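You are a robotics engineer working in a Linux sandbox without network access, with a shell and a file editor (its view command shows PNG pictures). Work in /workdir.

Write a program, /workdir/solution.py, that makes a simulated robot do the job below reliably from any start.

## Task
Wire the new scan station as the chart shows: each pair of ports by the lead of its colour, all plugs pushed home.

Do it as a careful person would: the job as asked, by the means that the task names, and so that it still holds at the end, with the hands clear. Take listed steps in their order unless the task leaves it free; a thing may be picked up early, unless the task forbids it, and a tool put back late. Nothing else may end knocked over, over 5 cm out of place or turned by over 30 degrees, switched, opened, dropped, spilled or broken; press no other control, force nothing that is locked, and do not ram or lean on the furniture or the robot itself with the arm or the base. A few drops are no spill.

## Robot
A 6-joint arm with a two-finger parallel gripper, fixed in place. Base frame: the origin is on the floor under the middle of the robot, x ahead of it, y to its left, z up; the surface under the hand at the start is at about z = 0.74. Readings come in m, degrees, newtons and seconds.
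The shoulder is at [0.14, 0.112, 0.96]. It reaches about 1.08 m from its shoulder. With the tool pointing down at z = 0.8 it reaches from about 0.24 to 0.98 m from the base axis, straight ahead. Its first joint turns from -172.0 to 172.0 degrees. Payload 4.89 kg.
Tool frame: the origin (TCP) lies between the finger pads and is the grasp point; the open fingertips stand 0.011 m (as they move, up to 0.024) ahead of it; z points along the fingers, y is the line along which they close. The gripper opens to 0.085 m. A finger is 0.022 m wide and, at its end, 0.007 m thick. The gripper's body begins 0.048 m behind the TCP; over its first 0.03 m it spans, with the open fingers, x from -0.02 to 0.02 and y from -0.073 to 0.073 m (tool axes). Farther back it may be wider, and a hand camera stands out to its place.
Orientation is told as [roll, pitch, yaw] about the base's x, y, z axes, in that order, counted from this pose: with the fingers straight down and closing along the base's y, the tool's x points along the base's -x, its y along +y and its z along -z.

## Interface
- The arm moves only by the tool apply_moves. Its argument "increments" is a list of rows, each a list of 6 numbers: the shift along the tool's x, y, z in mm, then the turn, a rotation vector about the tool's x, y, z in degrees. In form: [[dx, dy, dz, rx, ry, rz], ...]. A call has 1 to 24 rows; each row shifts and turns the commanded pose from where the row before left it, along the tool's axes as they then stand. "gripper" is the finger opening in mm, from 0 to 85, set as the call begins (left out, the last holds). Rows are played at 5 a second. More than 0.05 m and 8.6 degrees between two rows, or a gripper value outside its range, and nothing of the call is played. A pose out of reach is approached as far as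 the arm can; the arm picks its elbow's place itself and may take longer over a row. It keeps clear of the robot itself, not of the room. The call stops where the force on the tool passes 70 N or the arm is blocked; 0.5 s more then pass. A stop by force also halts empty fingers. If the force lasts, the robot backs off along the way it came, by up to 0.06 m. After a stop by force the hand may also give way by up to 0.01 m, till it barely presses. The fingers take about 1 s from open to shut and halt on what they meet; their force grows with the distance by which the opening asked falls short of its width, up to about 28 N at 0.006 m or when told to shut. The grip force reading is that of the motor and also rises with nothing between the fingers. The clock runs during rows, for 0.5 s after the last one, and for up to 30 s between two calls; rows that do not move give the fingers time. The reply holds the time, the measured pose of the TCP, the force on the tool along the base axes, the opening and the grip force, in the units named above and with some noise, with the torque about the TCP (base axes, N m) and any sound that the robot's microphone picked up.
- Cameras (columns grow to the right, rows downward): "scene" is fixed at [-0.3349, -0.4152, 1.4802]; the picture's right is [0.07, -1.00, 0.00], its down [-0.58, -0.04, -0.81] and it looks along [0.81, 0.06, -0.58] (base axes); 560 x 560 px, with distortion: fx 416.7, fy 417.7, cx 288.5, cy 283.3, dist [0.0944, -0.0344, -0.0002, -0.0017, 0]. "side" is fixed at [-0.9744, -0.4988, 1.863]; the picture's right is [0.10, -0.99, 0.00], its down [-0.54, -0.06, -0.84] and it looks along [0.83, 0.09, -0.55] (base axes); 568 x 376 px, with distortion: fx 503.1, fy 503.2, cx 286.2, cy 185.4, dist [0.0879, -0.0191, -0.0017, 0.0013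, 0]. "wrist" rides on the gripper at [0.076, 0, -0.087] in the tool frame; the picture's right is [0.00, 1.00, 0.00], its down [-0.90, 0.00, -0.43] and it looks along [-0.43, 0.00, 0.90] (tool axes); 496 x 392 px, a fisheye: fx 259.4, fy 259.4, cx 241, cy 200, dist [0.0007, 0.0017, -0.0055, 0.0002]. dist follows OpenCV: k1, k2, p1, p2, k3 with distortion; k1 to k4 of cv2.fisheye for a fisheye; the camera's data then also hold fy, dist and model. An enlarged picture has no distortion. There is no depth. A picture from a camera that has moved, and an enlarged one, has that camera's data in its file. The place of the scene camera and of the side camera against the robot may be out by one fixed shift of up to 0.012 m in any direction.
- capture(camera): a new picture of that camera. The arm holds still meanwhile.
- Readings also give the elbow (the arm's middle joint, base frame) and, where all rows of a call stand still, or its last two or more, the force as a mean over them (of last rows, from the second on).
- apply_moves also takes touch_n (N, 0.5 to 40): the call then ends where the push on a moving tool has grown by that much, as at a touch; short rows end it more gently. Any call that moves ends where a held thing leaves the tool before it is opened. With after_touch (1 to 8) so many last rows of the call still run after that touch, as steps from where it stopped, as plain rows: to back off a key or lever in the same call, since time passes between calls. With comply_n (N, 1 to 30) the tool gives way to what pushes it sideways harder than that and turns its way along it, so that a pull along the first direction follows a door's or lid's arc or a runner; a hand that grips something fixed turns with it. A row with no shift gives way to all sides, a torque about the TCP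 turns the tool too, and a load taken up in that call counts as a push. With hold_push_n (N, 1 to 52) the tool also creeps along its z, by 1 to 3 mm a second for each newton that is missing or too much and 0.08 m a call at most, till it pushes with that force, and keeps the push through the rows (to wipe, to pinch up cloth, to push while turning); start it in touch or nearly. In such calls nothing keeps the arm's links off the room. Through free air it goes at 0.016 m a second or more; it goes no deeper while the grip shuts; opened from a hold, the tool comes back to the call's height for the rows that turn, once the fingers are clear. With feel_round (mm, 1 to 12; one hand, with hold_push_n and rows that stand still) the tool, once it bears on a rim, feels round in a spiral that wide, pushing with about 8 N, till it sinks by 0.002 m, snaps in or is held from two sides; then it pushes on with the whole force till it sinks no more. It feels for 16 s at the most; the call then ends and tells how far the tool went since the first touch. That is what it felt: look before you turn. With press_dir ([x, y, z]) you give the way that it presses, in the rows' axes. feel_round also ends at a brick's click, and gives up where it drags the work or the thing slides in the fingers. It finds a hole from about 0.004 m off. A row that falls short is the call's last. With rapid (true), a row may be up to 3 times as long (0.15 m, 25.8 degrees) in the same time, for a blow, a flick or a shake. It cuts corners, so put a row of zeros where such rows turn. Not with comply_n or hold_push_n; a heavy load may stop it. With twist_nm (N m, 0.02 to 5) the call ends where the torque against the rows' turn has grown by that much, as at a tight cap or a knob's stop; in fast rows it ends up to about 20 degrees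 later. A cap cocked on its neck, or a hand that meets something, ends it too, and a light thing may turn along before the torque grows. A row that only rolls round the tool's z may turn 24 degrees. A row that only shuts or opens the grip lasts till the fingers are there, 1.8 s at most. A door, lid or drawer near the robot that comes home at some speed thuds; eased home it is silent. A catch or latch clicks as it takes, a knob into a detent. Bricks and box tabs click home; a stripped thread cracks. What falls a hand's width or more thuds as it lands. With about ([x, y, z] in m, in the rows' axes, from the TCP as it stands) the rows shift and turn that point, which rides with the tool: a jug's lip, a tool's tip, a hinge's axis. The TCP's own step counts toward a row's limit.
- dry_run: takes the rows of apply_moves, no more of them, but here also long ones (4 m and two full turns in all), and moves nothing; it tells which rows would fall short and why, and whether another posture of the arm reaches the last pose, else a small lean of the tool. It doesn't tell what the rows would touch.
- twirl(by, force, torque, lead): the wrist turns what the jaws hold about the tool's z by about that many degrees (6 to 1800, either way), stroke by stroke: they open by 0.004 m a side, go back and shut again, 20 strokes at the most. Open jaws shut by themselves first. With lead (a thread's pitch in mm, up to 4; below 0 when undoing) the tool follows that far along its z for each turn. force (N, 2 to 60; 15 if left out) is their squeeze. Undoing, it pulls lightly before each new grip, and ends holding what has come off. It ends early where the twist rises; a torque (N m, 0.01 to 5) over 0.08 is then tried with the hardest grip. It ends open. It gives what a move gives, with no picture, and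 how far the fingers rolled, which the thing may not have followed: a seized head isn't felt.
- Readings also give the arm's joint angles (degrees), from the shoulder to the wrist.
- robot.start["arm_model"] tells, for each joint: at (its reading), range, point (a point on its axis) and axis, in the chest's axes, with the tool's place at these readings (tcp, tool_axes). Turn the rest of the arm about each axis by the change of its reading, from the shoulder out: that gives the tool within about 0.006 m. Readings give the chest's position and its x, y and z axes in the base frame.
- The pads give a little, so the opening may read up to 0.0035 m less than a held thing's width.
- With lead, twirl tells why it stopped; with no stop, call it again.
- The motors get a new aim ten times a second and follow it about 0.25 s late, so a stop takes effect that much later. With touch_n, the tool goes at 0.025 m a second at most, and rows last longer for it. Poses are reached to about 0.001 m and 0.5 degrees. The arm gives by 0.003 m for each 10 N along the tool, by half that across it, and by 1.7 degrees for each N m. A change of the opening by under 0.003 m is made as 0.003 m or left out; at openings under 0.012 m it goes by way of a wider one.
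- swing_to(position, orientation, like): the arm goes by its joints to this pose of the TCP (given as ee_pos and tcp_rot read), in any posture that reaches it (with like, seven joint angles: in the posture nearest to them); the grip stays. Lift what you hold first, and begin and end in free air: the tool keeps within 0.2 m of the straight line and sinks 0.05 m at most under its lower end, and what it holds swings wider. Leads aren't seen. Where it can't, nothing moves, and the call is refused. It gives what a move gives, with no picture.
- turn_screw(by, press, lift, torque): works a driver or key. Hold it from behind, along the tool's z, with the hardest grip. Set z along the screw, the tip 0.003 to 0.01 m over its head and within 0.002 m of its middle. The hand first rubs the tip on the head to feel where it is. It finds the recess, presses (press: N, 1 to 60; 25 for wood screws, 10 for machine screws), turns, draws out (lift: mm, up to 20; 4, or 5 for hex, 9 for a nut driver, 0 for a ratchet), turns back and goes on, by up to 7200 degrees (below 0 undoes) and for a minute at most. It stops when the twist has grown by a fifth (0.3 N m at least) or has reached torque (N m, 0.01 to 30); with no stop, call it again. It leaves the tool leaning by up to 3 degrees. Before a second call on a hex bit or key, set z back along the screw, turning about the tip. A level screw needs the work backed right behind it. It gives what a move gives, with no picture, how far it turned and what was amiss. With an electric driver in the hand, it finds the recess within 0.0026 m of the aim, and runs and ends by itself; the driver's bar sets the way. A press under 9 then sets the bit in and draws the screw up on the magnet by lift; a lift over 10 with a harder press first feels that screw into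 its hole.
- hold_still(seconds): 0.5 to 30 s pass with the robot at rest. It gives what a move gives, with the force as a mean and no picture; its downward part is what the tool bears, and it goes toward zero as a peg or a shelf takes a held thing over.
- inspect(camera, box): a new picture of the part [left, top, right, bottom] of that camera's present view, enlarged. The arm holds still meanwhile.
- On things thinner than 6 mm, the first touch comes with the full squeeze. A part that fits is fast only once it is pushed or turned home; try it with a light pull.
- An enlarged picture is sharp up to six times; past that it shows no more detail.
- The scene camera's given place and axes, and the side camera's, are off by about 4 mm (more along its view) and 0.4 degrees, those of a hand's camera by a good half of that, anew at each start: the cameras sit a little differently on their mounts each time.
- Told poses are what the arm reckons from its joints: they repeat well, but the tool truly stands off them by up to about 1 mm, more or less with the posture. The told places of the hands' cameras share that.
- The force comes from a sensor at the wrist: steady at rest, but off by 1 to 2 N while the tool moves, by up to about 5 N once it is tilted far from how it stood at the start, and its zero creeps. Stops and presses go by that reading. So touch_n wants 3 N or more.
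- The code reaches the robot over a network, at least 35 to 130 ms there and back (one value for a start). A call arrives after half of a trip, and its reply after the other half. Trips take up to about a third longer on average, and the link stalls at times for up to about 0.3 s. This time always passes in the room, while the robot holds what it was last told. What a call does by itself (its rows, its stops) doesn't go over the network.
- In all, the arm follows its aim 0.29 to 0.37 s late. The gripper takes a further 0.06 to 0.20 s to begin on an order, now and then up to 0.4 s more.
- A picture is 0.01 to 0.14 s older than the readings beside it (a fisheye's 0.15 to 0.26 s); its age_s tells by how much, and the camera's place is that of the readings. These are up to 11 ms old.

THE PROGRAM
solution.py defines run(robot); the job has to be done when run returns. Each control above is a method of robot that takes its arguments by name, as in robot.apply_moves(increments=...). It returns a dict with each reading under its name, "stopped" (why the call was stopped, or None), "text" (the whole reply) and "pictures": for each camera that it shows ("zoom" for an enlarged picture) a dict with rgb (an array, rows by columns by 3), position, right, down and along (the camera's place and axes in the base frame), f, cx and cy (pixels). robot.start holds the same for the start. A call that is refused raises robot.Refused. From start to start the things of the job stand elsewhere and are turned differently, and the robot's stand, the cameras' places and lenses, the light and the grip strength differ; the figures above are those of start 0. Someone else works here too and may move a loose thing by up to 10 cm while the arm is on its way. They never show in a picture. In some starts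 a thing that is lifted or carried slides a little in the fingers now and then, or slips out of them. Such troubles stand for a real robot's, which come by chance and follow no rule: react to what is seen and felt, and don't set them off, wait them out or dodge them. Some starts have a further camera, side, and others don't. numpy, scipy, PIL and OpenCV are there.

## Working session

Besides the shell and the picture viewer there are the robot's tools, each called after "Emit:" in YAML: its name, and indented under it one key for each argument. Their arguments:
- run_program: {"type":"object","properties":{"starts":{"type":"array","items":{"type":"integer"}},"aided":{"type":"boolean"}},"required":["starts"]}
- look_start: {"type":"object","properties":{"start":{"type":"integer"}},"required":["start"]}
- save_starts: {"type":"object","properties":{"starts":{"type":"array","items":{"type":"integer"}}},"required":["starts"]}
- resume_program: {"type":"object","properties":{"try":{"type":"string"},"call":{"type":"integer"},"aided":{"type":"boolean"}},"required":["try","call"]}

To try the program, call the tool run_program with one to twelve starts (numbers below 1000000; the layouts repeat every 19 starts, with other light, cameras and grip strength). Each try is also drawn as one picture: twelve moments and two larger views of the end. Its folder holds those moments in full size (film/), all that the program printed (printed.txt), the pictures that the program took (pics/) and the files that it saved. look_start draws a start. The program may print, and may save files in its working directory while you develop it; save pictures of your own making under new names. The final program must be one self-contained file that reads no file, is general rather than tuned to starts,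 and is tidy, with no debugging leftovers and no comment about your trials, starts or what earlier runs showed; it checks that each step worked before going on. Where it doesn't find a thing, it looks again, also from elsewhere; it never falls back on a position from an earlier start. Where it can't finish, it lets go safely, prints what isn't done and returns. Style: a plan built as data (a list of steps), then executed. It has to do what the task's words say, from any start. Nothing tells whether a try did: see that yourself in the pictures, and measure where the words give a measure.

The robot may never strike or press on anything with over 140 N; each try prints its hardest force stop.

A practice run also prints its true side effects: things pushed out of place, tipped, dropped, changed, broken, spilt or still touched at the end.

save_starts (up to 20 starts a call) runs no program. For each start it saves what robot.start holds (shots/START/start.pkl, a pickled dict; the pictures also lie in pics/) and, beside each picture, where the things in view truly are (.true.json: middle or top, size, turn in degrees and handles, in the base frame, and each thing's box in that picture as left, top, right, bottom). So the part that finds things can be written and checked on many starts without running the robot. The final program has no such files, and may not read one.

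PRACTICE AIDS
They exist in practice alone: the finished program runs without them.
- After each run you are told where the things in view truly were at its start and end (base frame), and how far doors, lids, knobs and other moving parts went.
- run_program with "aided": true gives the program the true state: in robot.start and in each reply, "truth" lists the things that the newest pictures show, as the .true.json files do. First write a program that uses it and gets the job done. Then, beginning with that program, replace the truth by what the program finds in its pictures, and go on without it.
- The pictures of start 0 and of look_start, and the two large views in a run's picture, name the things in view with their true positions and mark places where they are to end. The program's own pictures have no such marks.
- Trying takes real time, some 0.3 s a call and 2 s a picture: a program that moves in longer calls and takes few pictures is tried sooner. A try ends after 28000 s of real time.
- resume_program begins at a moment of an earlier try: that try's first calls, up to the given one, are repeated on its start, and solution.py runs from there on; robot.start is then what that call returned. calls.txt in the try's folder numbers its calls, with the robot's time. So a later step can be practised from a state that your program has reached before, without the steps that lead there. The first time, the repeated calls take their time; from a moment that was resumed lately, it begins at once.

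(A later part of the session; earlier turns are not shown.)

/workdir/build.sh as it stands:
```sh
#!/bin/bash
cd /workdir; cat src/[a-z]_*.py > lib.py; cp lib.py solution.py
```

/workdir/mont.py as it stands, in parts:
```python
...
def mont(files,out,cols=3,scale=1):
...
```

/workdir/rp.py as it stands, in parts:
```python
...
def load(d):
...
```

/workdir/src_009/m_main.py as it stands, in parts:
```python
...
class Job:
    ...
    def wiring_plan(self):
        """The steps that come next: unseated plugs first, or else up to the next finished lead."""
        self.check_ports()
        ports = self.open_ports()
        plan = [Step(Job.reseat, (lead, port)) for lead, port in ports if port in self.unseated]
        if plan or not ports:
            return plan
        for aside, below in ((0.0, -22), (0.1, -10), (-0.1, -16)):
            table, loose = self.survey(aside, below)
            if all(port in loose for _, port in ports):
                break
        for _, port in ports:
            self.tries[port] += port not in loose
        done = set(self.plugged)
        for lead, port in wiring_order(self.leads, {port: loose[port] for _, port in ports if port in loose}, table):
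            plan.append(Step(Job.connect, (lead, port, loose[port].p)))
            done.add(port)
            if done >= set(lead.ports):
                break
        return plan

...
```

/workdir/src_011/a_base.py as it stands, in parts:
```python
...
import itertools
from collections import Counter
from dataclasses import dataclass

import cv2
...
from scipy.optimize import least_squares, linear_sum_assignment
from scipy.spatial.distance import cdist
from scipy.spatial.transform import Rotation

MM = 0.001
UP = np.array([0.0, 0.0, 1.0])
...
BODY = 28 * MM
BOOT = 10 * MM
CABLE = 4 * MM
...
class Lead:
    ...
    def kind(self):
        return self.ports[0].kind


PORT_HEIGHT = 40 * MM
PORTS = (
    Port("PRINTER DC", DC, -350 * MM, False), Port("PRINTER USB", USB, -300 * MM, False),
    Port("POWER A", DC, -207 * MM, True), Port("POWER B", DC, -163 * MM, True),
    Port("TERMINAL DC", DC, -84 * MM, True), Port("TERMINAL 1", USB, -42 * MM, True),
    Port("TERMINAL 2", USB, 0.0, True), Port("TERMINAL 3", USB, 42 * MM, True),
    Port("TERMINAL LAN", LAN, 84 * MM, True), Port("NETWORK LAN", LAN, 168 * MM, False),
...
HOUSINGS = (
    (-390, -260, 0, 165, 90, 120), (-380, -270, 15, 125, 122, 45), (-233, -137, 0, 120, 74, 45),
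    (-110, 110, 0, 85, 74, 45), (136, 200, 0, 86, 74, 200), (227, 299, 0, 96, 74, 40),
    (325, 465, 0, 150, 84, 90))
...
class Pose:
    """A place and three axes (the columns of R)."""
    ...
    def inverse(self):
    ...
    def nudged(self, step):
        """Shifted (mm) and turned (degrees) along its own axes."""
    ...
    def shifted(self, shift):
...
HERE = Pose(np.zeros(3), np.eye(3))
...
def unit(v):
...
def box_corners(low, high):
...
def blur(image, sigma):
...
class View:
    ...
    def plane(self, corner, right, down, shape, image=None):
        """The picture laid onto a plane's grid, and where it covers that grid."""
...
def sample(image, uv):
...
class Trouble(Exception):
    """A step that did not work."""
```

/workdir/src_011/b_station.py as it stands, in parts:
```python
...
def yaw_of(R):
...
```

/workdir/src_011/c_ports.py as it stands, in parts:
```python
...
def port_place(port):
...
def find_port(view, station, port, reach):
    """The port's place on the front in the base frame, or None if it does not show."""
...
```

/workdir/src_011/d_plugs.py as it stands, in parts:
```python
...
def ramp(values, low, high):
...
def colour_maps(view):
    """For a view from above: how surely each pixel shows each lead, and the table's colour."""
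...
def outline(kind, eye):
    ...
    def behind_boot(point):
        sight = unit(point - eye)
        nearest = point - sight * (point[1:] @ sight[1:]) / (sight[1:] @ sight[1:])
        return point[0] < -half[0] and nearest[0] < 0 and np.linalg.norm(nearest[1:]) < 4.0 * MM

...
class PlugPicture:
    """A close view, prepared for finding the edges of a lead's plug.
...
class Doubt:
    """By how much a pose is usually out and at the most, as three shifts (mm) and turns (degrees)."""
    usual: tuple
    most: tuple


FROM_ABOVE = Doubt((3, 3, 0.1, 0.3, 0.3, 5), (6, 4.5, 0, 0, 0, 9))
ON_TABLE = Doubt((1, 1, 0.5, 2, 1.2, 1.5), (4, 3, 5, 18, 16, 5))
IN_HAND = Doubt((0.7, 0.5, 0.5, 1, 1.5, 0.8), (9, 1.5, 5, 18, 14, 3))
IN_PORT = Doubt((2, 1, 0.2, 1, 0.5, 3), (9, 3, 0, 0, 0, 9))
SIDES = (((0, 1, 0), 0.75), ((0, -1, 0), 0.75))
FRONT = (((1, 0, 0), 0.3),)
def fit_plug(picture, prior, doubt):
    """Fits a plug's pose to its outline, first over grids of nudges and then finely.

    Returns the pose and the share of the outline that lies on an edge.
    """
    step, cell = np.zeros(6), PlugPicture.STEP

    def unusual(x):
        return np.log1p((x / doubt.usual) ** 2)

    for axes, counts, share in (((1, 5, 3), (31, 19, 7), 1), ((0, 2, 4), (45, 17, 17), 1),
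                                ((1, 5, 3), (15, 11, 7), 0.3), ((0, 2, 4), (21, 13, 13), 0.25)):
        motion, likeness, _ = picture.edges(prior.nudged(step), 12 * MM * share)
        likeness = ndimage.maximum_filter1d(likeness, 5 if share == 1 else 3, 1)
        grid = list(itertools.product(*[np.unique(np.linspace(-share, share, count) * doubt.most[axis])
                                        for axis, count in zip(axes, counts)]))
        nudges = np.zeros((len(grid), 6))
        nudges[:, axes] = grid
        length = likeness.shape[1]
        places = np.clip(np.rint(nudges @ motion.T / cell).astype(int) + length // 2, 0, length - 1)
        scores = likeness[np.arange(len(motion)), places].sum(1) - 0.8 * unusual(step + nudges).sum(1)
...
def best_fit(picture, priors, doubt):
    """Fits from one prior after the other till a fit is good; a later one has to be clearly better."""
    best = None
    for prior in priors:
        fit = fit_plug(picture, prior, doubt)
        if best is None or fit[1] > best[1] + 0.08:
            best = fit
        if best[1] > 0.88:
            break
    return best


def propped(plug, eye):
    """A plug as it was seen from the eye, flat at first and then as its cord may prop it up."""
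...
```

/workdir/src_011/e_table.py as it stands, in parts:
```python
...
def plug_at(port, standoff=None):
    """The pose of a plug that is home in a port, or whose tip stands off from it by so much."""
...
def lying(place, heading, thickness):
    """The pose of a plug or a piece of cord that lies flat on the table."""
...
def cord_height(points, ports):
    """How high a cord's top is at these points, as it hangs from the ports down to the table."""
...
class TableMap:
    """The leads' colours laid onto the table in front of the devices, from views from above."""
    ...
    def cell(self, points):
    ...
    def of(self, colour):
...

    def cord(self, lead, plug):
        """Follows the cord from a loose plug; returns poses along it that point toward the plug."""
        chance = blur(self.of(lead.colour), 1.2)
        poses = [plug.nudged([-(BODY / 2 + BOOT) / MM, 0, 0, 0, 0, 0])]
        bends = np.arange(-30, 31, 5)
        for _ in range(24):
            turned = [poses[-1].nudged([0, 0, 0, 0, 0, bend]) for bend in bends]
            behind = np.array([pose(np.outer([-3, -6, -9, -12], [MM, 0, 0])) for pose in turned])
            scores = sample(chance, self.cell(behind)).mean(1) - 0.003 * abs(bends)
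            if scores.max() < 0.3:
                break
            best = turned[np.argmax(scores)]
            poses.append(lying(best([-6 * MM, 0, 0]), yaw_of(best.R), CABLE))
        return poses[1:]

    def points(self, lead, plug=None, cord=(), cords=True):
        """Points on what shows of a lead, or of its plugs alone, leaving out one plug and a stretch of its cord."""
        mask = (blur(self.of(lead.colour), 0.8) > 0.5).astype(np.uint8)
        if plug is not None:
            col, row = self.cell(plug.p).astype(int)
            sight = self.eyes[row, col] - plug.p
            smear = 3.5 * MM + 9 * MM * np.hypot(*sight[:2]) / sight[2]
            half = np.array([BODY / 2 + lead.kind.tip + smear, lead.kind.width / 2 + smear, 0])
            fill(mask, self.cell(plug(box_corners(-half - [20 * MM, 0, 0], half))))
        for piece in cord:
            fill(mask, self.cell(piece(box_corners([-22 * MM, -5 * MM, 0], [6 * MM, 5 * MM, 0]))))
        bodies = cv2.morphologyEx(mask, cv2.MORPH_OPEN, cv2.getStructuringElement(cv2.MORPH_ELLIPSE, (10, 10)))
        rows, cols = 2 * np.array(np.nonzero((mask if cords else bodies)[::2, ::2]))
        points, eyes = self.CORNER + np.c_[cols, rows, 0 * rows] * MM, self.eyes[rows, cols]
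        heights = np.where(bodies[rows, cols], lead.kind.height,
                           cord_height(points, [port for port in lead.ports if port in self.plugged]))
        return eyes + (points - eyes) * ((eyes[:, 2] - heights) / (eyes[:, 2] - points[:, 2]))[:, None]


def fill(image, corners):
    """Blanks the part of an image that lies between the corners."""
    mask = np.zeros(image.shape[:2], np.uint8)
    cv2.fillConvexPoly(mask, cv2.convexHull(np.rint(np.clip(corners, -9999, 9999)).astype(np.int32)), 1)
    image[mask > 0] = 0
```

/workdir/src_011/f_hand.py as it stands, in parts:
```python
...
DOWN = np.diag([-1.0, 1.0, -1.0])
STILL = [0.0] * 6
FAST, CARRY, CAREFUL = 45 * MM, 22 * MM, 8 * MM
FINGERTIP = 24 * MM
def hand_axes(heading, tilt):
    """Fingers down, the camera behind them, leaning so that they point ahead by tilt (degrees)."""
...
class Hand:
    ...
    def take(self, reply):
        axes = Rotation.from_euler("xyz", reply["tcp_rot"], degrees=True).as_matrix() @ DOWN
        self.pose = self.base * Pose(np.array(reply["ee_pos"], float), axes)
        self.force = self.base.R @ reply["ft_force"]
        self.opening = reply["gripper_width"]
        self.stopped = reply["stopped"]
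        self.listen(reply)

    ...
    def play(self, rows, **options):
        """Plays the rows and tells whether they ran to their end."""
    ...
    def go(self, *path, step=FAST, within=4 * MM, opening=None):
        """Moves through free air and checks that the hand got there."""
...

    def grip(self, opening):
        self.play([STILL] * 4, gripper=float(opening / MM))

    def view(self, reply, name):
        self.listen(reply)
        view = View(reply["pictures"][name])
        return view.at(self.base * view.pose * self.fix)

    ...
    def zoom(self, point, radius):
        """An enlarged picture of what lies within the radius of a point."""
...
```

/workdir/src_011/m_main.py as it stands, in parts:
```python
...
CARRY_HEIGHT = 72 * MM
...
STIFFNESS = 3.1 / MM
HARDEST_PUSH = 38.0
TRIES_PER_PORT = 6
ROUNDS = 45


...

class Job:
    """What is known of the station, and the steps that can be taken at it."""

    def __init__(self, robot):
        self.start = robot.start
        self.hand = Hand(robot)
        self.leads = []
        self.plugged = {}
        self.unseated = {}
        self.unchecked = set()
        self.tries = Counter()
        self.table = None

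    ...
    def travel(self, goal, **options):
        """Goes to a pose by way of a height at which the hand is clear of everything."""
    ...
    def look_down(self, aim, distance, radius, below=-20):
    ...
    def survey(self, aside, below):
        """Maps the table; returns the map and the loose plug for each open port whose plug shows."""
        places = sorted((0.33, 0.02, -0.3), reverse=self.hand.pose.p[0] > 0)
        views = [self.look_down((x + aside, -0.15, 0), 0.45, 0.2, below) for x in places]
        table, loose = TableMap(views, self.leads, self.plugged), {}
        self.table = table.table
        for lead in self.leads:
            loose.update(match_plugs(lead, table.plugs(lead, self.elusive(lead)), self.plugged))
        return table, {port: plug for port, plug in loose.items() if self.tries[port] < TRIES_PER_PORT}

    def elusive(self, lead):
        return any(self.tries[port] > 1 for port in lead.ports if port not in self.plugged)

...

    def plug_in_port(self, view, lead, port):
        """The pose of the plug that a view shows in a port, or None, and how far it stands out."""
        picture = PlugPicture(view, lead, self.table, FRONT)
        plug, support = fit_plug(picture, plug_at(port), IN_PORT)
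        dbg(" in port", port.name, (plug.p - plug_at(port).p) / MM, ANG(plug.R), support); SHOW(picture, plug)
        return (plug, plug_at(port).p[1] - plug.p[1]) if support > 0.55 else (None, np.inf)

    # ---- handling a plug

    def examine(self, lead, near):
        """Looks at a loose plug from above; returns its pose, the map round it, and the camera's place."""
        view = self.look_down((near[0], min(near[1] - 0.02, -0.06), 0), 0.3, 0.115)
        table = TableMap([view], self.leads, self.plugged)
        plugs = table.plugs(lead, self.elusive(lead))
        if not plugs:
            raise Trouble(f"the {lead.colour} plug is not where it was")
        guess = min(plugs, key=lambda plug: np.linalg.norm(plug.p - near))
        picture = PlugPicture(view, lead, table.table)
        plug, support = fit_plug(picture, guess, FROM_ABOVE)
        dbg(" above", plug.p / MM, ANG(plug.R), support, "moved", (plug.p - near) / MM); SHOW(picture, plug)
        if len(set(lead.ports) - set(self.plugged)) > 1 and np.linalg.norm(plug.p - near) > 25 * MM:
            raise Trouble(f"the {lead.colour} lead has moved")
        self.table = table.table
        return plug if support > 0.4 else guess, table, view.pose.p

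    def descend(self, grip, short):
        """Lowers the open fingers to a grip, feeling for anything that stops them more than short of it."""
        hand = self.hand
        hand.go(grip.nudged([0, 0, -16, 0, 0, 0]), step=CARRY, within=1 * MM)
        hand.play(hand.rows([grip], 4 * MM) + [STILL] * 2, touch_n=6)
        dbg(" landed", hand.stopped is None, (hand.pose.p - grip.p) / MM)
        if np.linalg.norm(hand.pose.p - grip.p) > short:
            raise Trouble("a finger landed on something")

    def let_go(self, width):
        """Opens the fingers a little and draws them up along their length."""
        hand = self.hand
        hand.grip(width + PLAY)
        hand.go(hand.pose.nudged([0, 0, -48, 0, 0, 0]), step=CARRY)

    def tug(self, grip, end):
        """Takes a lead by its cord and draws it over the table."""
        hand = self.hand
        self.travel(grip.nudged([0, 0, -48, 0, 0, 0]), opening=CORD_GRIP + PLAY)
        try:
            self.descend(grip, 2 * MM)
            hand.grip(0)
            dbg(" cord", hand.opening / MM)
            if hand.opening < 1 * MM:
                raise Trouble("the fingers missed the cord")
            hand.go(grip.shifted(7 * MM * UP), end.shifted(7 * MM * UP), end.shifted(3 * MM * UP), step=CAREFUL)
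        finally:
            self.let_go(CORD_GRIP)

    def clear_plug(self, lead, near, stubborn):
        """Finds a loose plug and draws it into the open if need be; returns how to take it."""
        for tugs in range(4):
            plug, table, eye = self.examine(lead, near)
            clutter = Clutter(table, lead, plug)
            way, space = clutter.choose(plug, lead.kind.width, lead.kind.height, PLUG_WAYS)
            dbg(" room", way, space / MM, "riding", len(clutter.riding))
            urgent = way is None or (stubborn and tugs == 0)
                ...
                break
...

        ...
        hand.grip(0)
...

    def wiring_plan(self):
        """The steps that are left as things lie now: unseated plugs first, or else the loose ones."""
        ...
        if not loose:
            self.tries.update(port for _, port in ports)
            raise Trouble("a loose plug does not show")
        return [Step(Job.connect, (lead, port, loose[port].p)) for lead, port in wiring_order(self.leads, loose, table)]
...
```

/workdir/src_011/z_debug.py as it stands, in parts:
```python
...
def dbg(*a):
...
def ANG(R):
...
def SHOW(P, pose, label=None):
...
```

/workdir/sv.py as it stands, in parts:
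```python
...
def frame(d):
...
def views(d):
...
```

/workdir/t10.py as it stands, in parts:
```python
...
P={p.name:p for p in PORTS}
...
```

```bash
cd /workdir && python3 - <<'EOF'
import re
def sub(f,a,b,n=1):
    s=open(f).read(); assert s.count(a)>=1,(f,a); assert n!=1 or s.count(a)==1,(f,a,s.count(a)); open(f,'w').write(s.replace(a,b))
# ---- plugs
f='src/d_plugs.py'
sub(f,"return point[0] < -half[0] and nearest[0] < 0 and np.linalg.norm(nearest[1:]) < 4.0 * MM",
      "return point[0] < -half[0] and -2 * BODY < nearest[0] < 0 and np.linalg.norm(nearest[1:]) < 4.0 * MM")
sub(f,"""FROM_ABOVE = Doubt((3, 3, 0.1, 0.3, 0.3, 5), (6, 4.5, 0, 0, 0, 9))
ON_TABLE = Doubt((1, 1, 0.5, 2, 1.2, 1.5), (4, 3, 5, 18, 16, 5))
IN_HAND = Doubt((0.7, 0.5, 0.5, 1, 1.5, 0.8), (9, 1.5, 5, 18, 14, 3))
IN_PORT = Doubt((2, 1, 0.2, 1, 0.5, 3), (9, 3, 0, 0, 0, 9))
""","""SIDEWAYS, LENGTHWISE = ((1, 5, 3), (31, 19, 7)), ((0, 2, 4), (45, 17, 17))
FROM_ABOVE = Doubt((3, 3, 0.1, 0.3, 0.3, 5), (6, 4.5, 0, 0, 0, 9), (SIDEWAYS, LENGTHWISE))
ON_TABLE = Doubt((1, 1, 0.5, 2, 1.2, 1.5), (4, 3, 5, 18, 16, 5), (SIDEWAYS, LENGTHWISE))
IN_HAND = Doubt((0.7, 0.5, 0.5, 1, 1.5, 0.8), (9, 1.5, 5, 12, 14, 3), (LENGTHWISE, SIDEWAYS))
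IN_PORT = Doubt((2, 1, 0.2, 1, 0.5, 3), (9, 3, 0, 0, 0, 9), (SIDEWAYS, LENGTHWISE))
""")
sub(f,'''    """By how much a pose is usually out and at the most, as three shifts (mm) and turns (degrees)."""
    usual: tuple
    most: tuple
''','''    """By how much a pose is usually out and at the most, as three shifts (mm) and turns (degrees).

    grids tells in which order these are searched: three of them at a time, with the count of steps.
    """
    usual: tuple
    most: tuple
    grids: tuple
''')
sub(f,'''    for axes, counts, share in (((1, 5, 3), (31, 19, 7), 1), ((0, 2, 4), (45, 17, 17), 1),
                                ((1, 5, 3), (15, 11, 7), 0.3), ((0, 2, 4), (21, 13, 13), 0.25)):
''','''    for share, (axes, counts) in itertools.product((1, 0.28), doubt.grids):
''')
sub(f,"fit[1] > best[1] + 0.08","fit[1] > best[1] + 0.12")
sub(f,"if best[1] > 0.88:","if best[1] > 0.85:")
# ---- table
f='src/e_table.py'
s=open(f).read(); a=s.index("    def cord(self"); b=s.index("def fill(")
s=s[:a]+'''    def cord(self, lead, plug):
        """Follows the cord from a loose plug, also under others; returns poses along it that face the plug."""
        own = self.of(lead.colour)
        chance = blur(np.maximum(own, 0.45 * self.maps.max(-1)), 1.2)
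        poses, shown = [plug.nudged([-(BODY / 2 + BOOT) / MM, 0, 0, 0, 0, 0])], 0
        bends = np.arange(-30, 31, 5)
        for k in range(1, 25):
            turned = [poses[-1].nudged([0, 0, 0, 0, 0, bend]) for bend in bends]
            behind = np.array([pose(np.outer([-3, -6, -9, -12, -16], [MM, 0, 0])) for pose in turned])
            scores = sample(chance, self.cell(behind)).mean(1) - 0.003 * abs(bends)
            if scores.max() < 0.2 or k > shown + 12:
                break
            best = turned[np.argmax(scores)]
            poses.append(lying(best([-6 * MM, 0, 0]), yaw_of(best.R), CABLE))
            if sample(own, self.cell([[poses[-1].p]])) > 0.5:
                shown = k
        return poses[1:shown + 1]

    def points(self, lead, plug=None, cord=()):
        """Points on what shows of a lead, leaving out one plug and a stretch of its cord."""
        mask = (blur(self.of(lead.colour), 0.8) > 0.5).astype(np.uint8)
        if plug is not None:
            col, row = np.clip(self.cell(plug.p).astype(int), 0, np.array(self.SHAPE[::-1]) - 1)
            sight = self.eyes[row, col] - plug.p
            smear = 3.5 * MM + 9 * MM * np.hypot(*sight[:2]) / sight[2]
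            half = np.array([BODY / 2 + lead.kind.tip + smear, lead.kind.width / 2 + smear, 0])
            fill(mask, self.cell(plug(box_corners(-half - [20 * MM, 0, 0], half))))
        for piece in cord:
            fill(mask, self.cell(piece(box_corners([-22 * MM, -5 * MM, 0], [6 * MM, 5 * MM, 0]))))
        bodies = cv2.morphologyEx(mask, cv2.MORPH_OPEN, cv2.getStructuringElement(cv2.MORPH_ELLIPSE, (10, 10)))
        rows, cols = 2 * np.array(np.nonzero(mask[::2, ::2]))
        points, eyes = self.CORNER + np.c_[cols, rows, 0 * rows] * MM, self.eyes[rows, cols]
        heights = np.where(bodies[rows, cols], lead.kind.height,
                           cord_height(points, [port for port in lead.ports if port in self.plugged]))
        return eyes + (points - eyes) * ((eyes[:, 2] - heights) / (eyes[:, 2] - points[:, 2]))[:, None]


'''+s[b:]
open(f,'w').write(s)
# ---- hand
f='src/f_hand.py'
sub(f,'''        self.opening = reply["gripper_width"]
''','''        self.opening, self.squeeze = reply["gripper_width"], reply["grasp_force"]
''')
sub(f,'''    def grip(self, opening):
        self.play([STILL] * 4, gripper=float(opening / MM))
''','''    def grip(self, opening):
        """Opens or shuts the fingers; tells whether that ran to its end."""
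        return self.play([STILL] * 4, gripper=float(opening / MM))

    def holds(self, width):
        return self.squeeze > 10 and abs(self.opening - width) < 1.5 * MM
''')
EOF
cat > src/g_room.py <<'EOF'


# ------------------------------------------------------- room for the hand, and the order

PLAY = 8 * MM
LEG = 162 * MM
CORD = 414 * MM
PLUG_TILTS, TUG_TILTS = (12, 20, 28), (0, 12, 24)

# Parts of the hand in mm: where each begins over the fingertips, how far it reaches ahead
# and behind, and how far it stands out beyond the face of a pad.
HAND_PARTS = np.array([(-5, 11, 11, 7), (6, 11, 11, 14), (40, 20, 20, 18), (50, 14, 14, 33),
                       (72, 20, 20, 52), (90, 38, 38, 30), (110, 65, 96, 32)]) * MM
FINGERS = HAND_PARTS[:2]


def grip_pose(thing, thickness, tilt, raised=False):
    """Where the tool grips a plug or a cord; if raised, the fingertips stay above cords on the table."""
    tilt += max(np.degrees(np.arcsin(thing.R[2, 0])), 0)
    axes = hand_axes(yaw_of(thing.R), tilt)
    tip = thing([-2.5 * MM, 0, -0.22 * thickness])
    tip[2] = max(tip[2], (4.6 if raised else 1.1) * MM + 11 * MM * np.sin(np.radians(tilt)))
    return Pose(tip - axes[:, 2] * FINGERTIP, axes)


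def clearance(grip, width, points, parts):
    """How far the points are from the parts of the hand as it comes down, open, to a grip."""
    x, y, z = ((points - grip.p) @ grip.R).T
    low, ahead, behind, side = parts.T[..., None]
    gaps = np.max([-x - ahead, x - behind, abs(y) - (width + PLAY) / 2 - side, z + low - FINGERTIP], 0)
    return gaps.min(initial=0.1)


def plug_gaps(plug, kind, points):
    """How far each point is from a plug, as seen from above."""
    x, y, _ = plug.inverse()(points).T
    return np.max([x - BODY / 2 - kind.tip, -x - BODY / 2, abs(y) - kind.width / 2], 0)


def housing_points():
    points = [(x, front, z) for left, right, front, _, top, _ in HOUSINGS
              for x in range(left, right + 1, 12) for z in (10, 40, top)]
    return np.array(points + [(x, 95, z) for x in range(-100, 101, 20) for z in (130, 180, 230)]) * MM


def tender_points(ports):
    """Points on plugged plugs and the cord right behind them, where a touch would lever them out."""
    points = [np.zeros((0, 3))]
    for port in ports:
        for along in np.arange(BODY / 2, -BODY / 2 - BOOT - 20 * MM, -7 * MM):
            side = port.kind.width / 2 if along > -BODY / 2 - MM else CABLE
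            points.append(plug_at(port)([(along, across, 6 * MM) for across in (-side, side)]))
    return np.concatenate(points)


def bridged(points, plug, kind):
    """A lead's points, with more where it runs across a plug, on which it does not show."""
    near = points[plug_gaps(plug, kind, points) < 14 * MM]
    middles = np.unique(np.round((near[:, None] + near).reshape(-1, 3) / (4 * MM)) * 2 * MM, axis=0)
    return np.r_[points, middles[plug_gaps(plug, kind, middles) < 0]]


class Clutter:
    """Points on what is round a loose plug and a stretch of its cord.

    loose is every other plug and cord, and fast is what the hand must not touch at all.
    """

    def __init__(self, table, lead, plug, cord=()):
        others = [table.points(lead, plug, cord) if other is lead else table.points(other) for other in table.spots]
        self.loose = np.concatenate([bridged(points, plug, lead.kind) for points in others])
        self.fast = np.r_[housing_points(), tender_points(table.plugged)]

    def safety(self, grip, width):
        return clearance(grip, width, self.fast, HAND_PARTS) - 3 * MM

    def room(self, grip, width):
        return min(clearance(grip, width, self.loose, FINGERS), self.safety(grip, width))

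    def choose(self, thing, width, thickness, tilts):
        """The first tilt that has room, or else the safe one with the most, and its room; None if none is safe."""
        grips = {tilt: grip_pose(thing, thickness, tilt) for tilt in tilts}
        rooms = {tilt: self.room(grip, width) for tilt, grip in grips.items() if self.safety(grip, width) > 0}
        tilt = max(rooms, key=lambda tilt: min(rooms[tilt], 1.5 * MM), default=None)
        return tilt, rooms.get(tilt, -np.inf)


@dataclass(frozen=True)
class Tug:
    """A grip on a lead and where it ends; place counts the pieces of cord from the plug, and 0 is the tip."""
    place: int
    width: float
    grip: Pose
    end: Pose


def choose_tug(lead, plug, table, used):
    """The best tug for drawing a plug into the open, shunning the places used; None if none is safe."""
    kind, cord = lead.kind, table.cord(lead, plug)
    clutter = Clutter(table, lead, plug, cord)
    in_way = clutter.loose[(clutter.loose[:, 2] < kind.height + 2 * MM) & (plug_gaps(plug, kind, clutter.loose) > 0)]
    anchors = [plug_at(port)([-BODY / 2 - BOOT, 0, 0]) for port in lead.ports if port in table.plugged]
    tip = lying(plug([BODY / 2 + 14 * MM, 0, 0]), yaw_of(plug.R), CABLE)

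    def gain(shift):
        """The room for gripping the plug after this shift, less if it would drag something along."""
        moved = plug.shifted(shift)
        passing = min(plug_gaps(plug.shifted(share * shift), kind, in_way).min(initial=0.1) for share in (0.3, 0.6, 1))
        room = clutter.room(grip_pose(moved, kind.height, PLUG_TILTS[0]), kind.width)
        return min(room, 12 * MM, moved.p[1] + 220 * MM) + 1.5 * min(passing, 0)

    choices = {}
    for place, piece in list(enumerate([tip, *cord]))[::2]:
        width = 2 * CABLE if place else kind.tip_size[0]
        tilt, room = clutter.choose(piece, width, CABLE, TUG_TILTS)
        if tilt is None or place == 2:
            continue
        grip, following = grip_pose(piece, CABLE, tilt), np.clip(1.25 - 0.09 * place, 0.1, 1)
        backs, sides = range(0, 81, 20) if place else range(-40, 21, 20), range(-60, 61, 15) if place < 12 else [0]
        for back, side in itertools.product(backs, sides):
            shift = piece.R @ [-back * MM, side * MM, 0]
            end = grip.shifted(shift)
            taut = any(np.linalg.norm(piece.p + shift - anchor)
                       > max(CORD - (44 + 6 * place) * MM, np.linalg.norm(piece.p - anchor)) for anchor in anchors)
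            safety = min(clutter.safety(grip.shifted(share * shift), width) for share in (0.5, 1))
            if not taut and np.hypot(back, side) >= 25 and safety > 2 * MM:
                choices[len(choices)] = Tug(place, width, grip, end), (
                    gain(plug.R @ [-back * MM, side * MM * following, 0]) + 3 * min(room, 2 * MM)
                    + 0.3 * min(clutter.room(end, width), 0) - 0.04 * np.linalg.norm(shift)
                    - 0.25 * MM * abs(place - 4) - 5 * MM * used.count(place)), (len(cord), place, back, side, tilt, round(room / MM, 1), round(gain(plug.R @ [-back * MM, side * MM * following, 0]) / MM, 1))
    if choices: dbg(" tug", max(choices.values(), key=lambda choice: choice[1])[2])
    return max(choices.values(), key=lambda choice: choice[1], default=[None])[0]


def match_plugs(lead, plugs, plugged):
    """Gives each loose plug of a lead the open port on its side, so that the cord gets no twist."""
    ports = [port for port in lead.ports if port not in plugged]
    if len(plugs) == 2:
        left = plugs[0].R[:, 1] + plugs[1].R[:, 1]
        plugs = sorted(plugs, key=lambda plug: -plug.p @ left)
    elif plugs:
        ports = sorted(ports, key=lambda port: abs(port.x - plugs[0].p[0]))
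    return dict(zip(ports, plugs))


def line(*corners):
    return np.concatenate([np.linspace(a, b, int(np.linalg.norm(b - a) / (3 * MM)) + 2)
                           for a, b in zip(corners, corners[1:])])


def foreseen(lead, loose, plugged):
    """How a lead will lie once these of its ports are plugged: points on the cord that hangs
    from them, points on the rest of it, and the pose of its loose plug."""
    boot, bend = (np.array([-BODY / 2 - BOOT - back, 0, 0]) for back in (0, 15 * MM))
    far = bend - [LEG, 0, 0]
    ends = [plug_at(port) for port in plugged]
    rest, plug = np.zeros((0, 3)), None
    if len(plugged) == 2:
        left, right = ends
        reach = (right.p[0] - left.p[0]) / 2 - 30 * MM
        depth = np.sqrt(max(LEG ** 2 - reach ** 2, 0))
        hanging = line(left(boot), left(bend), left(bend - [depth, reach, 0]),
                       right(bend - [depth, -reach, 0]), right(bend), right(boot))
    else:
        (end,), (port,) = ends, plugged
        pull = loose[port](far) - end(bend)
        hanging = line(end(boot), end(bend), end(bend) + LEG * unit(pull))
        plug = loose.get(lead.other(port))
        if plug is not None:
            plug = plug.shifted(plug.R[:, 0] * 0.8 * max(0, np.linalg.norm(pull) - LEG - 70 * MM))
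            half = np.array([BODY, lead.kind.width, 0]) / 2
            rest = line(hanging[-1], plug(far), plug.p, *plug(box_corners(-half, half)))
            rest[:, 2] = CABLE
    hanging[:, 2] = cord_height(hanging, plugged)
    return hanging, rest, plug


def wiring_order(leads, loose, table):
    """The order of the ports in which the hand is least hindered by cords and plugs.

    loose gives the pose of the plug for each port that is to be plugged.
    """
    housings = housing_points()

    @functools.cache
    def lie(lead, done):
        plugged = tuple(port for port in lead.ports if port in done or port in table.plugged)
        if not done:
            return table.points(lead), np.zeros((0, 3)), None, tender_points(plugged)
        return *foreseen(lead, loose, plugged), tender_points(plugged)

    @functools.cache
    def hindrance(lead, port, own, other, done):
        plug = lie(lead, own)[2] if own else loose[port]
        hanging, rest, _, tender = lie(other, done)
        if other is lead:
            cords, tender = hanging if own else table.points(lead, plug), np.r_[tender, housings]
        else:
            cords = np.r_[hanging, rest]
        width, costs = lead.kind.width, []
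        for tilt in PLUG_TILTS[:2]:
            grip, ready = (grip_pose(pose, lead.kind.height, tilt) for pose in (plug, plug_at(port, 8 * MM)))
            gaps = [clearance(grip, width, cords, FINGERS), clearance(grip, width, tender, HAND_PARTS),
                    clearance(ready, width, cords, FINGERS) if other is not lead else 0.1]
            costs.append(np.array([1, 2, 1]) @ (0.3 * ramp(np.array(gaps), 25 * MM, 0) ** 2
                                                + ramp(np.array(gaps), 4 * MM, -2 * MM)))
        return np.array(costs)

    @functools.cache
    def twist(lead, port):
        """How surely the cord from this port, if plugged first, comes to lie across the lead's other end."""
        hanging, _, plug, _ = lie(lead, frozenset([port]))
        if plug is None:
            return 0
        passing = hanging[np.argmin(abs(hanging[:, 1] - plug.p[1]))]
        return ramp((passing - plug.p)[0] * np.sign(port.x - lead.other(port).x), 40 * MM, 10 * MM)

    @functools.cache
    def best(state):
        choices = []
        for k, (lead, own) in enumerate(zip(leads, state)):
            waiting = sum(len(done) + len(table.plugged.keys() & other.ports) == 1
                          for other, done in zip(leads, state) if other is not lead)
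            for port in lead.ports:
                if port in loose and port not in own:
                    costs = sum(hindrance(lead, port, own, other, done) for other, done in zip(leads, state))
                    cost = min(costs + [0, 0.08]) + 0.08 * waiting + (0 if own else 1.5 * twist(lead, port))
                    later, order = best((*state[:k], own | {port}, *state[k + 1:]))
                    choices.append((cost + later, ((lead, port), *order)))
        return min(choices, key=lambda choice: choice[0], default=(0.0, ()))

    dbg("order", best((frozenset(),) * len(leads))[0], [(l.colour, p.name) for l, p in best((frozenset(),) * len(leads))[1]])
    return best((frozenset(),) * len(leads))[1]
EOF
python3 - <<'EOF'
def sub(f,a,b,n=1):
    s=open(f).read(); assert s.count(a)==1,(f,a,s.count(a)); open(f,'w').write(s.replace(a,b))
sub('/workdir/src/a_base.py','''        return self.ports[0].kind
''','''        return self.ports[0].kind

    def other(self, port):
        return self.ports[1 - self.ports.index(port)]
''')
sub('/workdir/src/a_base.py','''from collections import Counter
from dataclasses import dataclass
''','''from dataclasses import dataclass, field
''')
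sub('/workdir/src/a_base.py','''from scipy.spatial.distance import cdist
''','')
EOF
```

```text
(no output)
```

```bash
cd /workdir && python3 - <<'EOF'
f='src/g_room.py'; s=open(f).read(); a=s.index("@dataclass(frozen=True)\nclass Tug"); b=s.index("def match_plugs")
s=s[:a]+'''@dataclass(frozen=True)
class Tug:
    """A grip on a lead, where it ends, and what that is worth; place 0 is the tip, and the others are on the cord."""
    place: int
    width: float
    grip: Pose
    end: Pose
    worth: float
    info: tuple = ()  # DEV


def choose_tug(lead, plug, table, used):
    """The best tug for drawing a plug into the open, shunning the places used; None if none is safe."""
    kind, cord = lead.kind, table.cord(lead, plug)
    clutter = Clutter(table, lead, plug, cord)
    in_way = clutter.loose[(clutter.loose[:, 2] < kind.height + 2 * MM) & (plug_gaps(plug, kind, clutter.loose) > 0)]
    anchors = [plug_at(port)([-BODY / 2 - BOOT, 0, 0]) for port in lead.ports if port in table.plugged]
    tip = lying(plug([BODY / 2 + 14 * MM, 0, 0]), yaw_of(plug.R), CABLE)

    def gain(shift):
        """The room for gripping the plug after this shift, less if it would drag something along."""
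        moved = plug.shifted(shift)
        passing = min(plug_gaps(plug.shifted(share * shift), kind, in_way).min(initial=0) for share in (0.3, 0.6, 1))
        room = clutter.room(grip_pose(moved, kind.height, PLUG_TILTS[0]), kind.width)
        return min(room, 12 * MM, moved.p[1] + 220 * MM) + 1.5 * passing

    def taut(point, shift, length):
        return any(np.linalg.norm(point + shift - anchor) > max(length, np.linalg.norm(point - anchor))
                   for anchor in anchors)

    tugs = []
    for place, piece in enumerate([tip, *cord[2::2]]):
        width = 2 * CABLE if place else kind.tip_size[0]
        tilt, room = clutter.choose(piece, width, CABLE, TUG_TILTS)
        if tilt is None:
            continue
        grip, following = grip_pose(piece, CABLE, tilt), np.clip(1.15 - 0.18 * place, 0.1, 1)
        for back, side in itertools.product(range(0, 81, 20) if place else range(-40, 21, 20),
                                            range(-60, 61, 15) if place < 6 else [0]):
            shift = piece.R @ [-back * MM, side * MM, 0]
            end = grip.shifted(shift)
            if (np.hypot(back, side) < 25 or taut(piece.p, shift, CORD - (50 + 12 * place) * MM)
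                    or min(clutter.safety(pose, width) for pose in (grip.shifted(shift / 2), end)) < 2 * MM):
                continue
            worth = (gain(plug.R @ [-back * MM, side * MM * following, 0])
                     + 3 * min(room, 2 * MM) + 0.3 * min(clutter.room(end, width), 0)
                     - 0.04 * np.linalg.norm(shift) - 0.5 * MM * abs(place - 1) - 5 * MM * used.count(place))
            tugs.append(Tug(place, width, grip, end, worth))
            object.__setattr__(tugs[-1], "info", (len(cord), place, back, side, tilt, round(float(room / MM), 1), round(float(gain(plug.R @ [-back * MM, side * MM * following, 0]) / MM), 1)))  # DEV
    dbg(" tug", max(tugs, key=lambda tug: tug.worth).info if tugs else None)
    return max(tugs, key=lambda tug: tug.worth, default=None)


'''+s[b:]
open(f,'w').write(s)

f='src/m_main.py'; s=open(f).read()
def sub(a,b):
    global s
    assert s.count(a)==1,(a,s.count(a)); s=s.replace(a,b)
sub('''HARDEST_PUSH = 38.0
TRIES_PER_PORT = 6
ROUNDS = 45
''','''FIRST_PUSH, HARDEST_PUSH, LAST_PUSH = 24.0, 38.0, 17.0
GRIPS_PER_PORT = 6
TUGS_PER_GRIP = 3
ROUNDS = 80
''')
a=s.index("@dataclass(frozen=True)\nclass Approach"); b=s.index("class Job:")
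s=s[:a]+'''@dataclass
class Effort:
    """What has been tried for a port: grips on its plug, places tugged at, and whether the last grip was hindered."""
    grips: int = 0
    tugs: list = field(default_factory=list)
    hindered: bool = False


'''+s[b:]
sub("self.tries = Counter()","self.efforts = {port: Effort() for port in PORTS}")
sub("if self.tries[port] < TRIES_PER_PORT}","if self.efforts[port].grips < GRIPS_PER_PORT}")
sub("any(self.tries[port] > 1 for","any(self.efforts[port].grips > 1 for")
a=s.index("    # ---- handling a plug"); b=s.index("    def wiring_plan")
s=s[:a]+'''    # ---- handling a plug

    def examine(self, lead, near):
        """Looks at a loose plug from above; returns its pose, the map round it, and the camera's place."""
        view = self.look_down((near[0], min(near[1] - 0.03, -0.07), 0), 0.3, 0.13)
        table = TableMap([view], self.leads, self.plugged)
        plugs = [plug for plug in table.plugs(lead, self.elusive(lead)) if np.linalg.norm(plug.p - near) < 25 * MM]
        if not plugs:
            raise Trouble(f"the {lead.colour} plug is not where it was")
        picture = PlugPicture(view, lead, table.table)
        plug, support = fit_plug(picture, plugs[0], FROM_ABOVE)
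        dbg(" above", plug.p / MM, ANG(plug.R), support, "moved", (plug.p - near) / MM); SHOW(picture, plug)
        self.table = table.table
        return plug if support > 0.4 else plugs[0], table, view.pose.p

    def descend(self, grip):
        """Lowers the open fingers to a grip, feeling for anything that stops them short of it."""
        hand = self.hand
        hand.go(grip.nudged([0, 0, -17, 0, 0, 0]), step=CARRY, within=1 * MM)
        hand.play(hand.rows([grip], 3 * MM) + [STILL] * 2, touch_n=6)
        dbg(" landed", hand.stopped is None, (hand.pose.p - grip.p) / MM)
        if np.linalg.norm(hand.pose.p - grip.p) > 2.5 * MM:
            raise Trouble("a finger landed on something")

    def let_go(self, width):
        """Opens the fingers a little and draws them up along their length."""
        hand = self.hand
        hand.grip(width + PLAY)
        hand.go(hand.pose.nudged([0, 0, -48, 0, 0, 0]), step=CARRY, opening=width + PLAY)

    def tug(self, tug):
        """Takes a lead by its cord or by a plug's tip and draws it over the table."""
        hand = self.hand
        self.travel(tug.grip.nudged([0, 0, -48, 0, 0, 0]), opening=tug.width + PLAY)
        try:
            self.descend(tug.grip)
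            if not hand.grip(0) or hand.opening < 1 * MM:
                raise Trouble("the fingers missed the lead")
            dbg(" cord", hand.opening / MM)
            lift = (7 if tug.place else 4) * MM * UP
            hand.go(tug.grip.shifted(lift), tug.end.shifted(lift), tug.end.shifted(lift / 3), step=CAREFUL)
        finally:
            self.let_go(max(tug.width, hand.opening))

    def pick(self, lead, poses, tilt, raised):
        """Grips a plug, which has about one of these poses, after a close look; returns its pose in the tool's frame."""
        hand, kind = self.hand, lead.kind
        self.travel(grip_pose(poses[0], kind.height, tilt).nudged([0, 0, -48, 0, 0, 0]), opening=kind.width + PLAY)
        picture = PlugPicture(hand.zoom(poses[0].p, 0.036), lead, self.table)
        plug, support = best_fit(picture, poses, ON_TABLE)
        dbg(" close", plug.p / MM, ANG(plug.R), support); fit_plug(picture, plug, ON_TABLE); SHOW(picture, plug)
        if support < 0.55:
            raise Trouble(f"the {lead.colour} plug does not show clearly")
        self.descend(grip_pose(plug, kind.height, tilt, raised))
        shut = hand.grip(0)
        held = hand.pose.inverse() * plug
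        dbg(" grip", hand.opening / MM, held.p / MM)
        if not (shut and hand.holds(kind.width) and firm(held)):
            raise Trouble(f"the fingers do not hold the {lead.colour} plug well")
        hand.go(hand.pose.shifted(2 * MM * UP - 22 * MM * unit(plug.R[:, 0] * [1, 1, 0])), step=CAREFUL)
        ahead = unit(held.R[:, 0] * [1, 0, 1])
        return Pose(held.p * [1, 0, 1], np.array([ahead, [0, 1, 0], np.cross(ahead, [0, 1, 0])]).T)

    def carry(self, held, goal):
        """Takes the held plug back from the fronts, over the other plugs and down to a pose."""
        hand = self.hand
        plug = hand.pose * held
        back = plug.shifted([0, min(0, -45 * MM - plug.p[1]), 0])
        over = Pose(np.array([goal.p[0], min(goal.p[1], -60 * MM), CARRY_HEIGHT]), goal.R)
        path = back, back.shifted(UP * (CARRY_HEIGHT - back.p[2])), over, goal
        hand.go(*[pose * held.inverse() for pose in path], step=CARRY)

    def measure_held(self, lead, port, held):
        """Measures how the plug sits in the fingers; returns that pose and the picture."""
        hand = self.hand
        guess = hand.pose * held
        view = hand.zoom(guess([4 * MM, 0, 0]), 0.03)
        picture = PlugPicture(view, lead, self.table, SIDES)
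        plug, support = best_fit(picture, [guess.nudged([0, 0, 0, 0, droop, 0]) for droop in (0, 15, -15)], IN_HAND)
        change = guess.inverse() * plug  # DEV
        dbg(" held", change.p / MM, ANG(change.R), support); fit_plug(picture, plug, IN_HAND); SHOW(picture, plug)
        if not hand.holds(lead.kind.width) or support < 0.6:
            raise Trouble(f"the {lead.colour} plug does not show in the fingers")
        seat = hand.pose.inverse() * plug
        home = plug_at(port) * seat.inverse()
        fits = 7 < np.degrees(np.arcsin(home.R[1, 2])) < 45 and home([-11 * MM, 0, FINGERTIP])[1] < -1.5 * MM
        if not (firm(seat) and fits):
            raise Trouble(f"the {lead.colour} plug has slid in the fingers")
        return seat, view

    def push_home(self, kind, held):
        """Pushes the plug into the port ahead of it, eases off, and tells whether it snapped home."""
        hand = self.hand
        free = hand.force
        hand.heard.discard("snap")

        def depth():
            return (hand.pose * held)([BODY / 2 + kind.tip, 0, 0])[1]

        def push():
            return (free - hand.force)[1]

        hand.shift([0, 8 * MM, 0], 2 * MM)
        dbg(" push", depth() / MM, hand.force - free, hand.heard)
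        for _ in range(10):
            limit = LAST_PUSH if "snap" in hand.heard else HARDEST_PUSH if depth() > 3 * MM else FIRST_PUSH
            if push() > limit - 4 or depth() > kind.tip + 5 * MM:
                break
            hand.shift([0, min(5 * MM, (limit - push()) / STIFFNESS), 0], 2 * MM)
            dbg(" push", depth() / MM, hand.force - free, hand.heard)
        for _ in range(3):
            if push() < 4:
                break
            hand.shift([0, (2 - push()) / STIFFNESS, 0], 4 * MM)
            dbg(" ease", depth() / MM, hand.force - free, hand.heard)
        return "snap" in hand.heard

    def insert(self, lead, port, held):
        hand = self.hand
        self.carry(held, plug_at(port, 16 * MM))
        for lift in (0, 1.2 * MM, -1.2 * MM):
            held, view = self.measure_held(lead, port, held)
            seen = find_port(view, HERE, port, 2.5 * MM)
            offset = lift * UP + (0 if seen is None else seen - port_place(port))
            dbg(" port", seen is not None, offset / MM)
            hand.go(plug_at(port, 3 * MM).shifted(offset) * held.inverse(), step=CAREFUL, within=0.35 * MM)
            self.unchecked.add(port)
            if self.push_home(lead.kind, held):
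                self.plugged[port] = lead.colour
                self.unchecked.discard(port)
                return
            hand.go(plug_at(port, 16 * MM) * held.inverse(), step=CAREFUL)
        raise Trouble(f"the {lead.colour} plug does not go into {port.name}")

    def lay_down(self, lead, held, place):
        """Puts the held plug back on the table, feeling for it."""
        hand = self.hand
        goal = lying([place.p[0], min(place.p[1], -80 * MM)], yaw_of(place.R), lead.kind.height)
        self.carry(held, goal.shifted(18 * MM * UP))
        hand.shift(-17.5 * MM * UP, 3 * MM, touch_n=4)

    def plug_in(self, lead, port, poses, tilt, raised=False):
        """Takes a plug to its port; if that fails, leaves it on the table."""
        held, effort = None, self.efforts[port]
        try:
            effort.hindered = True
            held = self.pick(lead, poses, tilt, raised)
            effort.hindered = False
            self.insert(lead, port, held)
        except Trouble:
            if held is not None and self.hand.squeeze > 10 and self.hand.opening > CABLE:
                self.lay_down(lead, held, poses[0])
            raise
        finally:
            self.let_go(lead.kind.width)

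    # ---- the steps of the wiring

    def connect(self, lead, port, near):
        """Plugs in a loose plug or, if the fingers have no room there, draws it into the open."""
        dbg("==", lead.colour, port.name, near / MM)
        effort = self.efforts[port]
        effort.grips += 1
        plug, table, eye = self.examine(lead, near)
        tilt, room = Clutter(table, lead, plug).choose(plug, lead.kind.width, lead.kind.height, PLUG_TILTS)
        dbg(" room", tilt, room / MM, effort)
        if (room < 0.5 * MM or effort.hindered) and len(effort.tugs) < TUGS_PER_GRIP * effort.grips:
            tug = choose_tug(lead, plug, table, effort.tugs)
            if tug is not None:
                effort.grips, effort.hindered = effort.grips - 1, False
                effort.tugs.append(tug.place)
                return self.tug(tug)
        if tilt is None:
            raise Trouble(f"there is no room to grip the {lead.colour} plug")
        self.plug_in(lead, port, propped(plug, eye), tilt, raised=room < -1 * MM)

    def reseat(self, lead, port):
        """Takes a plug that stands out of its port and plugs it in afresh."""
        dbg("==", lead.colour, port.name, "reseat")
        self.efforts[port].grips += 1
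        self.unchecked.add(port)
        self.plug_in(lead, port, [self.unseated.pop(port)], PLUG_TILTS[0])

    def open_ports(self):
        return [(lead, port) for lead in self.leads for port in lead.ports
                if port not in self.plugged and self.efforts[port].grips < GRIPS_PER_PORT]

'''+s[b:]
sub('''            self.tries.update(port for _, port in ports)
''','''            for _, port in ports:
                self.efforts[port].grips += 1
''')
sub('''class Job:''','''def firm(held):
    """Whether enough of a plug lies between the pads at this pose in the tool's frame."""
    return held.p[0] > -12 * MM and held.p[2] < FINGERTIP + 4.5 * MM


class Job:''')
open(f,'w').write(s)
EOF
./build.sh; cat > t13.py <<'EOF'
# first in-hand fits of recorded tries, anew
import sys,re,lib
from sv import *
from t10 import leads,P
from multiprocessing import Pool
def one(d):
    A=views(d); log=rp.load(d); st,fix=frame(d); out=[]
    def tool(c):
        r=log[c][2]
        while 'ee_pos' not in r: c-=1; r=log[c][2]
        return st.inverse()*Pose(np.array(r['ee_pos']),Rotation.from_euler("xyz", r["tcp_rot"], degrees=True).as_matrix()@DOWN)
    held=None
    for ln in open(d+'/dbg.txt'):
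        m=re.match(r'\[c(\d+) t\d+\] == (\w+)',ln)
        if m: lead=[l for l in leads if l.colour==m[2]][0]
        m=re.match(r'\[c(\d+) t\d+\]  (above|close|held) \[(.*?)\] \[(.*?)\] (\S+)',ln)
        if m:
            c=int(m[1]); pose=Pose(np.array(m[3].split(),float)*MM,Rotation.from_euler('ZYX',np.array(m[4].split(),float),degrees=True).as_matrix())
            if m[2]=='above': above=c
            if m[2]=='close': plug=pose
            if m[2]=='held' and held is not None:
                pic=PlugPicture(view(A[c]),lead,colour_maps(view(A[above]))[1],SIDES); g=tool(c)*held; held=None
                p,s=best_fit(pic,[g.nudged([0,0,0,0,dr,0]) for dr in (0,15,-15)],IN_HAND); ch=g.inverse()*p
                tip=np.linalg.norm(ch([0.024,0,0])-pose([0.024,0,0]))/MM
                if tip>0.4 or s<0.85: out.append(f"{d[5:]} {c} {lead.colour} old {np.round(pose.p/MM,1)} {ANG(pose.R)} {m[5]} new {np.round(ch.p/MM,1)} {ANG(ch.R)} {s:.2f}")
        m=re.match(r'\[c(\d+) t\d+\]  grip',ln)
        if m:
            h=tool(int(m[1])).inverse()*plug; ahead=unit(h.R[:,0]*[1,0,1]); held=Pose(h.p*[1,0,1],np.array([ahead,[0,1,0],np.cross(ahead,[0,1,0])]).T)
    return out
if __name__=='__main__':
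    cv2.setNumThreads(1)
    for o in Pool().map(one,sys.argv[1:]): print('\n'.join(o)) if o else 0
EOF
nproc; time OMP_NUM_THREADS=1 python3 t13.py runs/011_* runs/012_*
```

```text
2
011_start10 258 blue old [3.8 0.2 0.1] [1.3 0.1 2.3] 0.8 new [3.8 0.2 0. ] [1.3 0.1 2. ] 0.81
011_start7 157 blue old [-0.2  0.3 -1.5] [-0.3  0.7 -1.1] 0.9 new [-0.2  0.1 -2.3] [-0.8  0.9 -8.3] 1.00
012_start16 107 blue old [0. 0. 0.] [0. 0. 0.] 0.0 new [0. 0. 0.] [0. 0. 0.] 0.00
012_start16 127 blue old [ 0.  -0.2  0.1] [ 0.1 15.7 -0.2] 0.67 new [ 0.  -0.6  0.1] [-0.1 16.8 -0. ] 0.71
012_start16 264 yellow old [-0. -0. -0.] [0. 0. 0.] 0.01 new [-0.1 -0.  -0. ] [ 0. -0.  0.] 0.01
012_start18 266 white old [1.5 0.2 4.2] [-0.3 19.   0.7] 0.84 new [1.2 0.2 0.6] [-0.  -0.5  0.7] 1.00
012_start8 137 blue old [0.  0.2 0. ] [-0.3  0.1  0.1] 0.81 new [0.1 0.2 0. ] [-0.3  0.1  0.1] 0.79
real	0m27.169s
user	0m46.923s
sys	0m2.759s
```

```bash
cd /workdir && cat > t12.py <<'EOF'
# grip and tug choice on recorded tries -> tmp/tugsN.png
import sys,re,lib,time
from sv import *
from t10 import leads,P
from multiprocessing import Pool
lib.dbg=lambda *a: None
def one(d):
    A=views(d); plugged={}; seen=set(); out=[]
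    for ln in open(d+'/dbg.txt'):
        m=re.match(r'\[c(\d+) t\d+\] == (\w+) ([A-Z0-9 ]+?) \[',ln)
        if m: lead=[l for l in leads if l.colour==m[2]][0]; port=P[m[3]]; plugged.pop(port,None)
        if 'snap' in ln: plugged[port]=lead.colour
        m=re.match(r'\[c(\d+) t\d+\]  above \[(.*?)\] \[(.*?)\] (\S+)',ln)
        if m:
            c=int(m[1]); plug=Pose(np.array(m[2].split(),float)*MM,Rotation.from_euler('ZYX',np.array(m[3].split(),float),degrees=True).as_matrix())
            key=tuple(np.round(plug.p*100))
            if key in seen: continue
            seen.add(key); v=view(A[c]); T=TableMap([v],leads,plugged); C=Clutter(T,lead,plug); tilt,sp=C.choose(plug,lead.kind.width,lead.kind.height,PLUG_TILTS)
            if sp<0.5*MM:
                t=time.time(); tug=choose_tug(lead,plug,T,[]); t=time.time()-t
                S=310; cell=0.66*MM; corner=plug.p+[-S/2*cell,0.07,0]; im,_=v.plane(corner,np.array([cell,0,0]),np.array([0,-cell,0]),(S,S)); im=np.clip(im*1.25,0,255).astype(np.uint8).copy()
                to=lambda p:np.rint((np.asarray(p)-corner)[...,:2]*[1,-1]/cell).astype(np.int32)
                for q in to(np.array([p.p for p in T.cord(lead,plug)]).reshape(-1,3)): cv2.circle(im,tuple(map(int,q)),1,(255,0,255),-1)
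                if tug:
                    for g,col in ((tug.grip,(0,255,255)),(tug.end,(255,128,0))):
                        for sgn in (1,-1):
                            y0=(tug.width+PLAY)/2; cv2.polylines(im,[to(g([(x*MM,sgn*y,FINGERTIP) for x,y in((-11,y0),(11,y0),(11,y0+7*MM),(-11,y0+7*MM))]))],True,col,1)
                cv2.putText(im,f'{d[5:].replace("start","")} c{c} {sp/MM:.1f} {t:.1f}s',(2,12),0,0.45,(0,0,255),1); cv2.putText(im,str(tug and tug.info),(2,S-5),0,0.45,(0,0,255),1); out.append(im)
    return out
if __name__=='__main__':
    cv2.setNumThreads(1); ims=sum(Pool().map(one,sys.argv[1:]),[]); print(len(ims))
    for k in range(0,len(ims),24): mont(ims[k:k+24],f'tmp/tugs{k//24}.png',6,1)
EOF
time OMP_NUM_THREADS=1 python3 t12.py runs/012_* runs/011_*
```

```text
48
real	0m59.824s
user	1m45.437s
sys	0m3.951s
```

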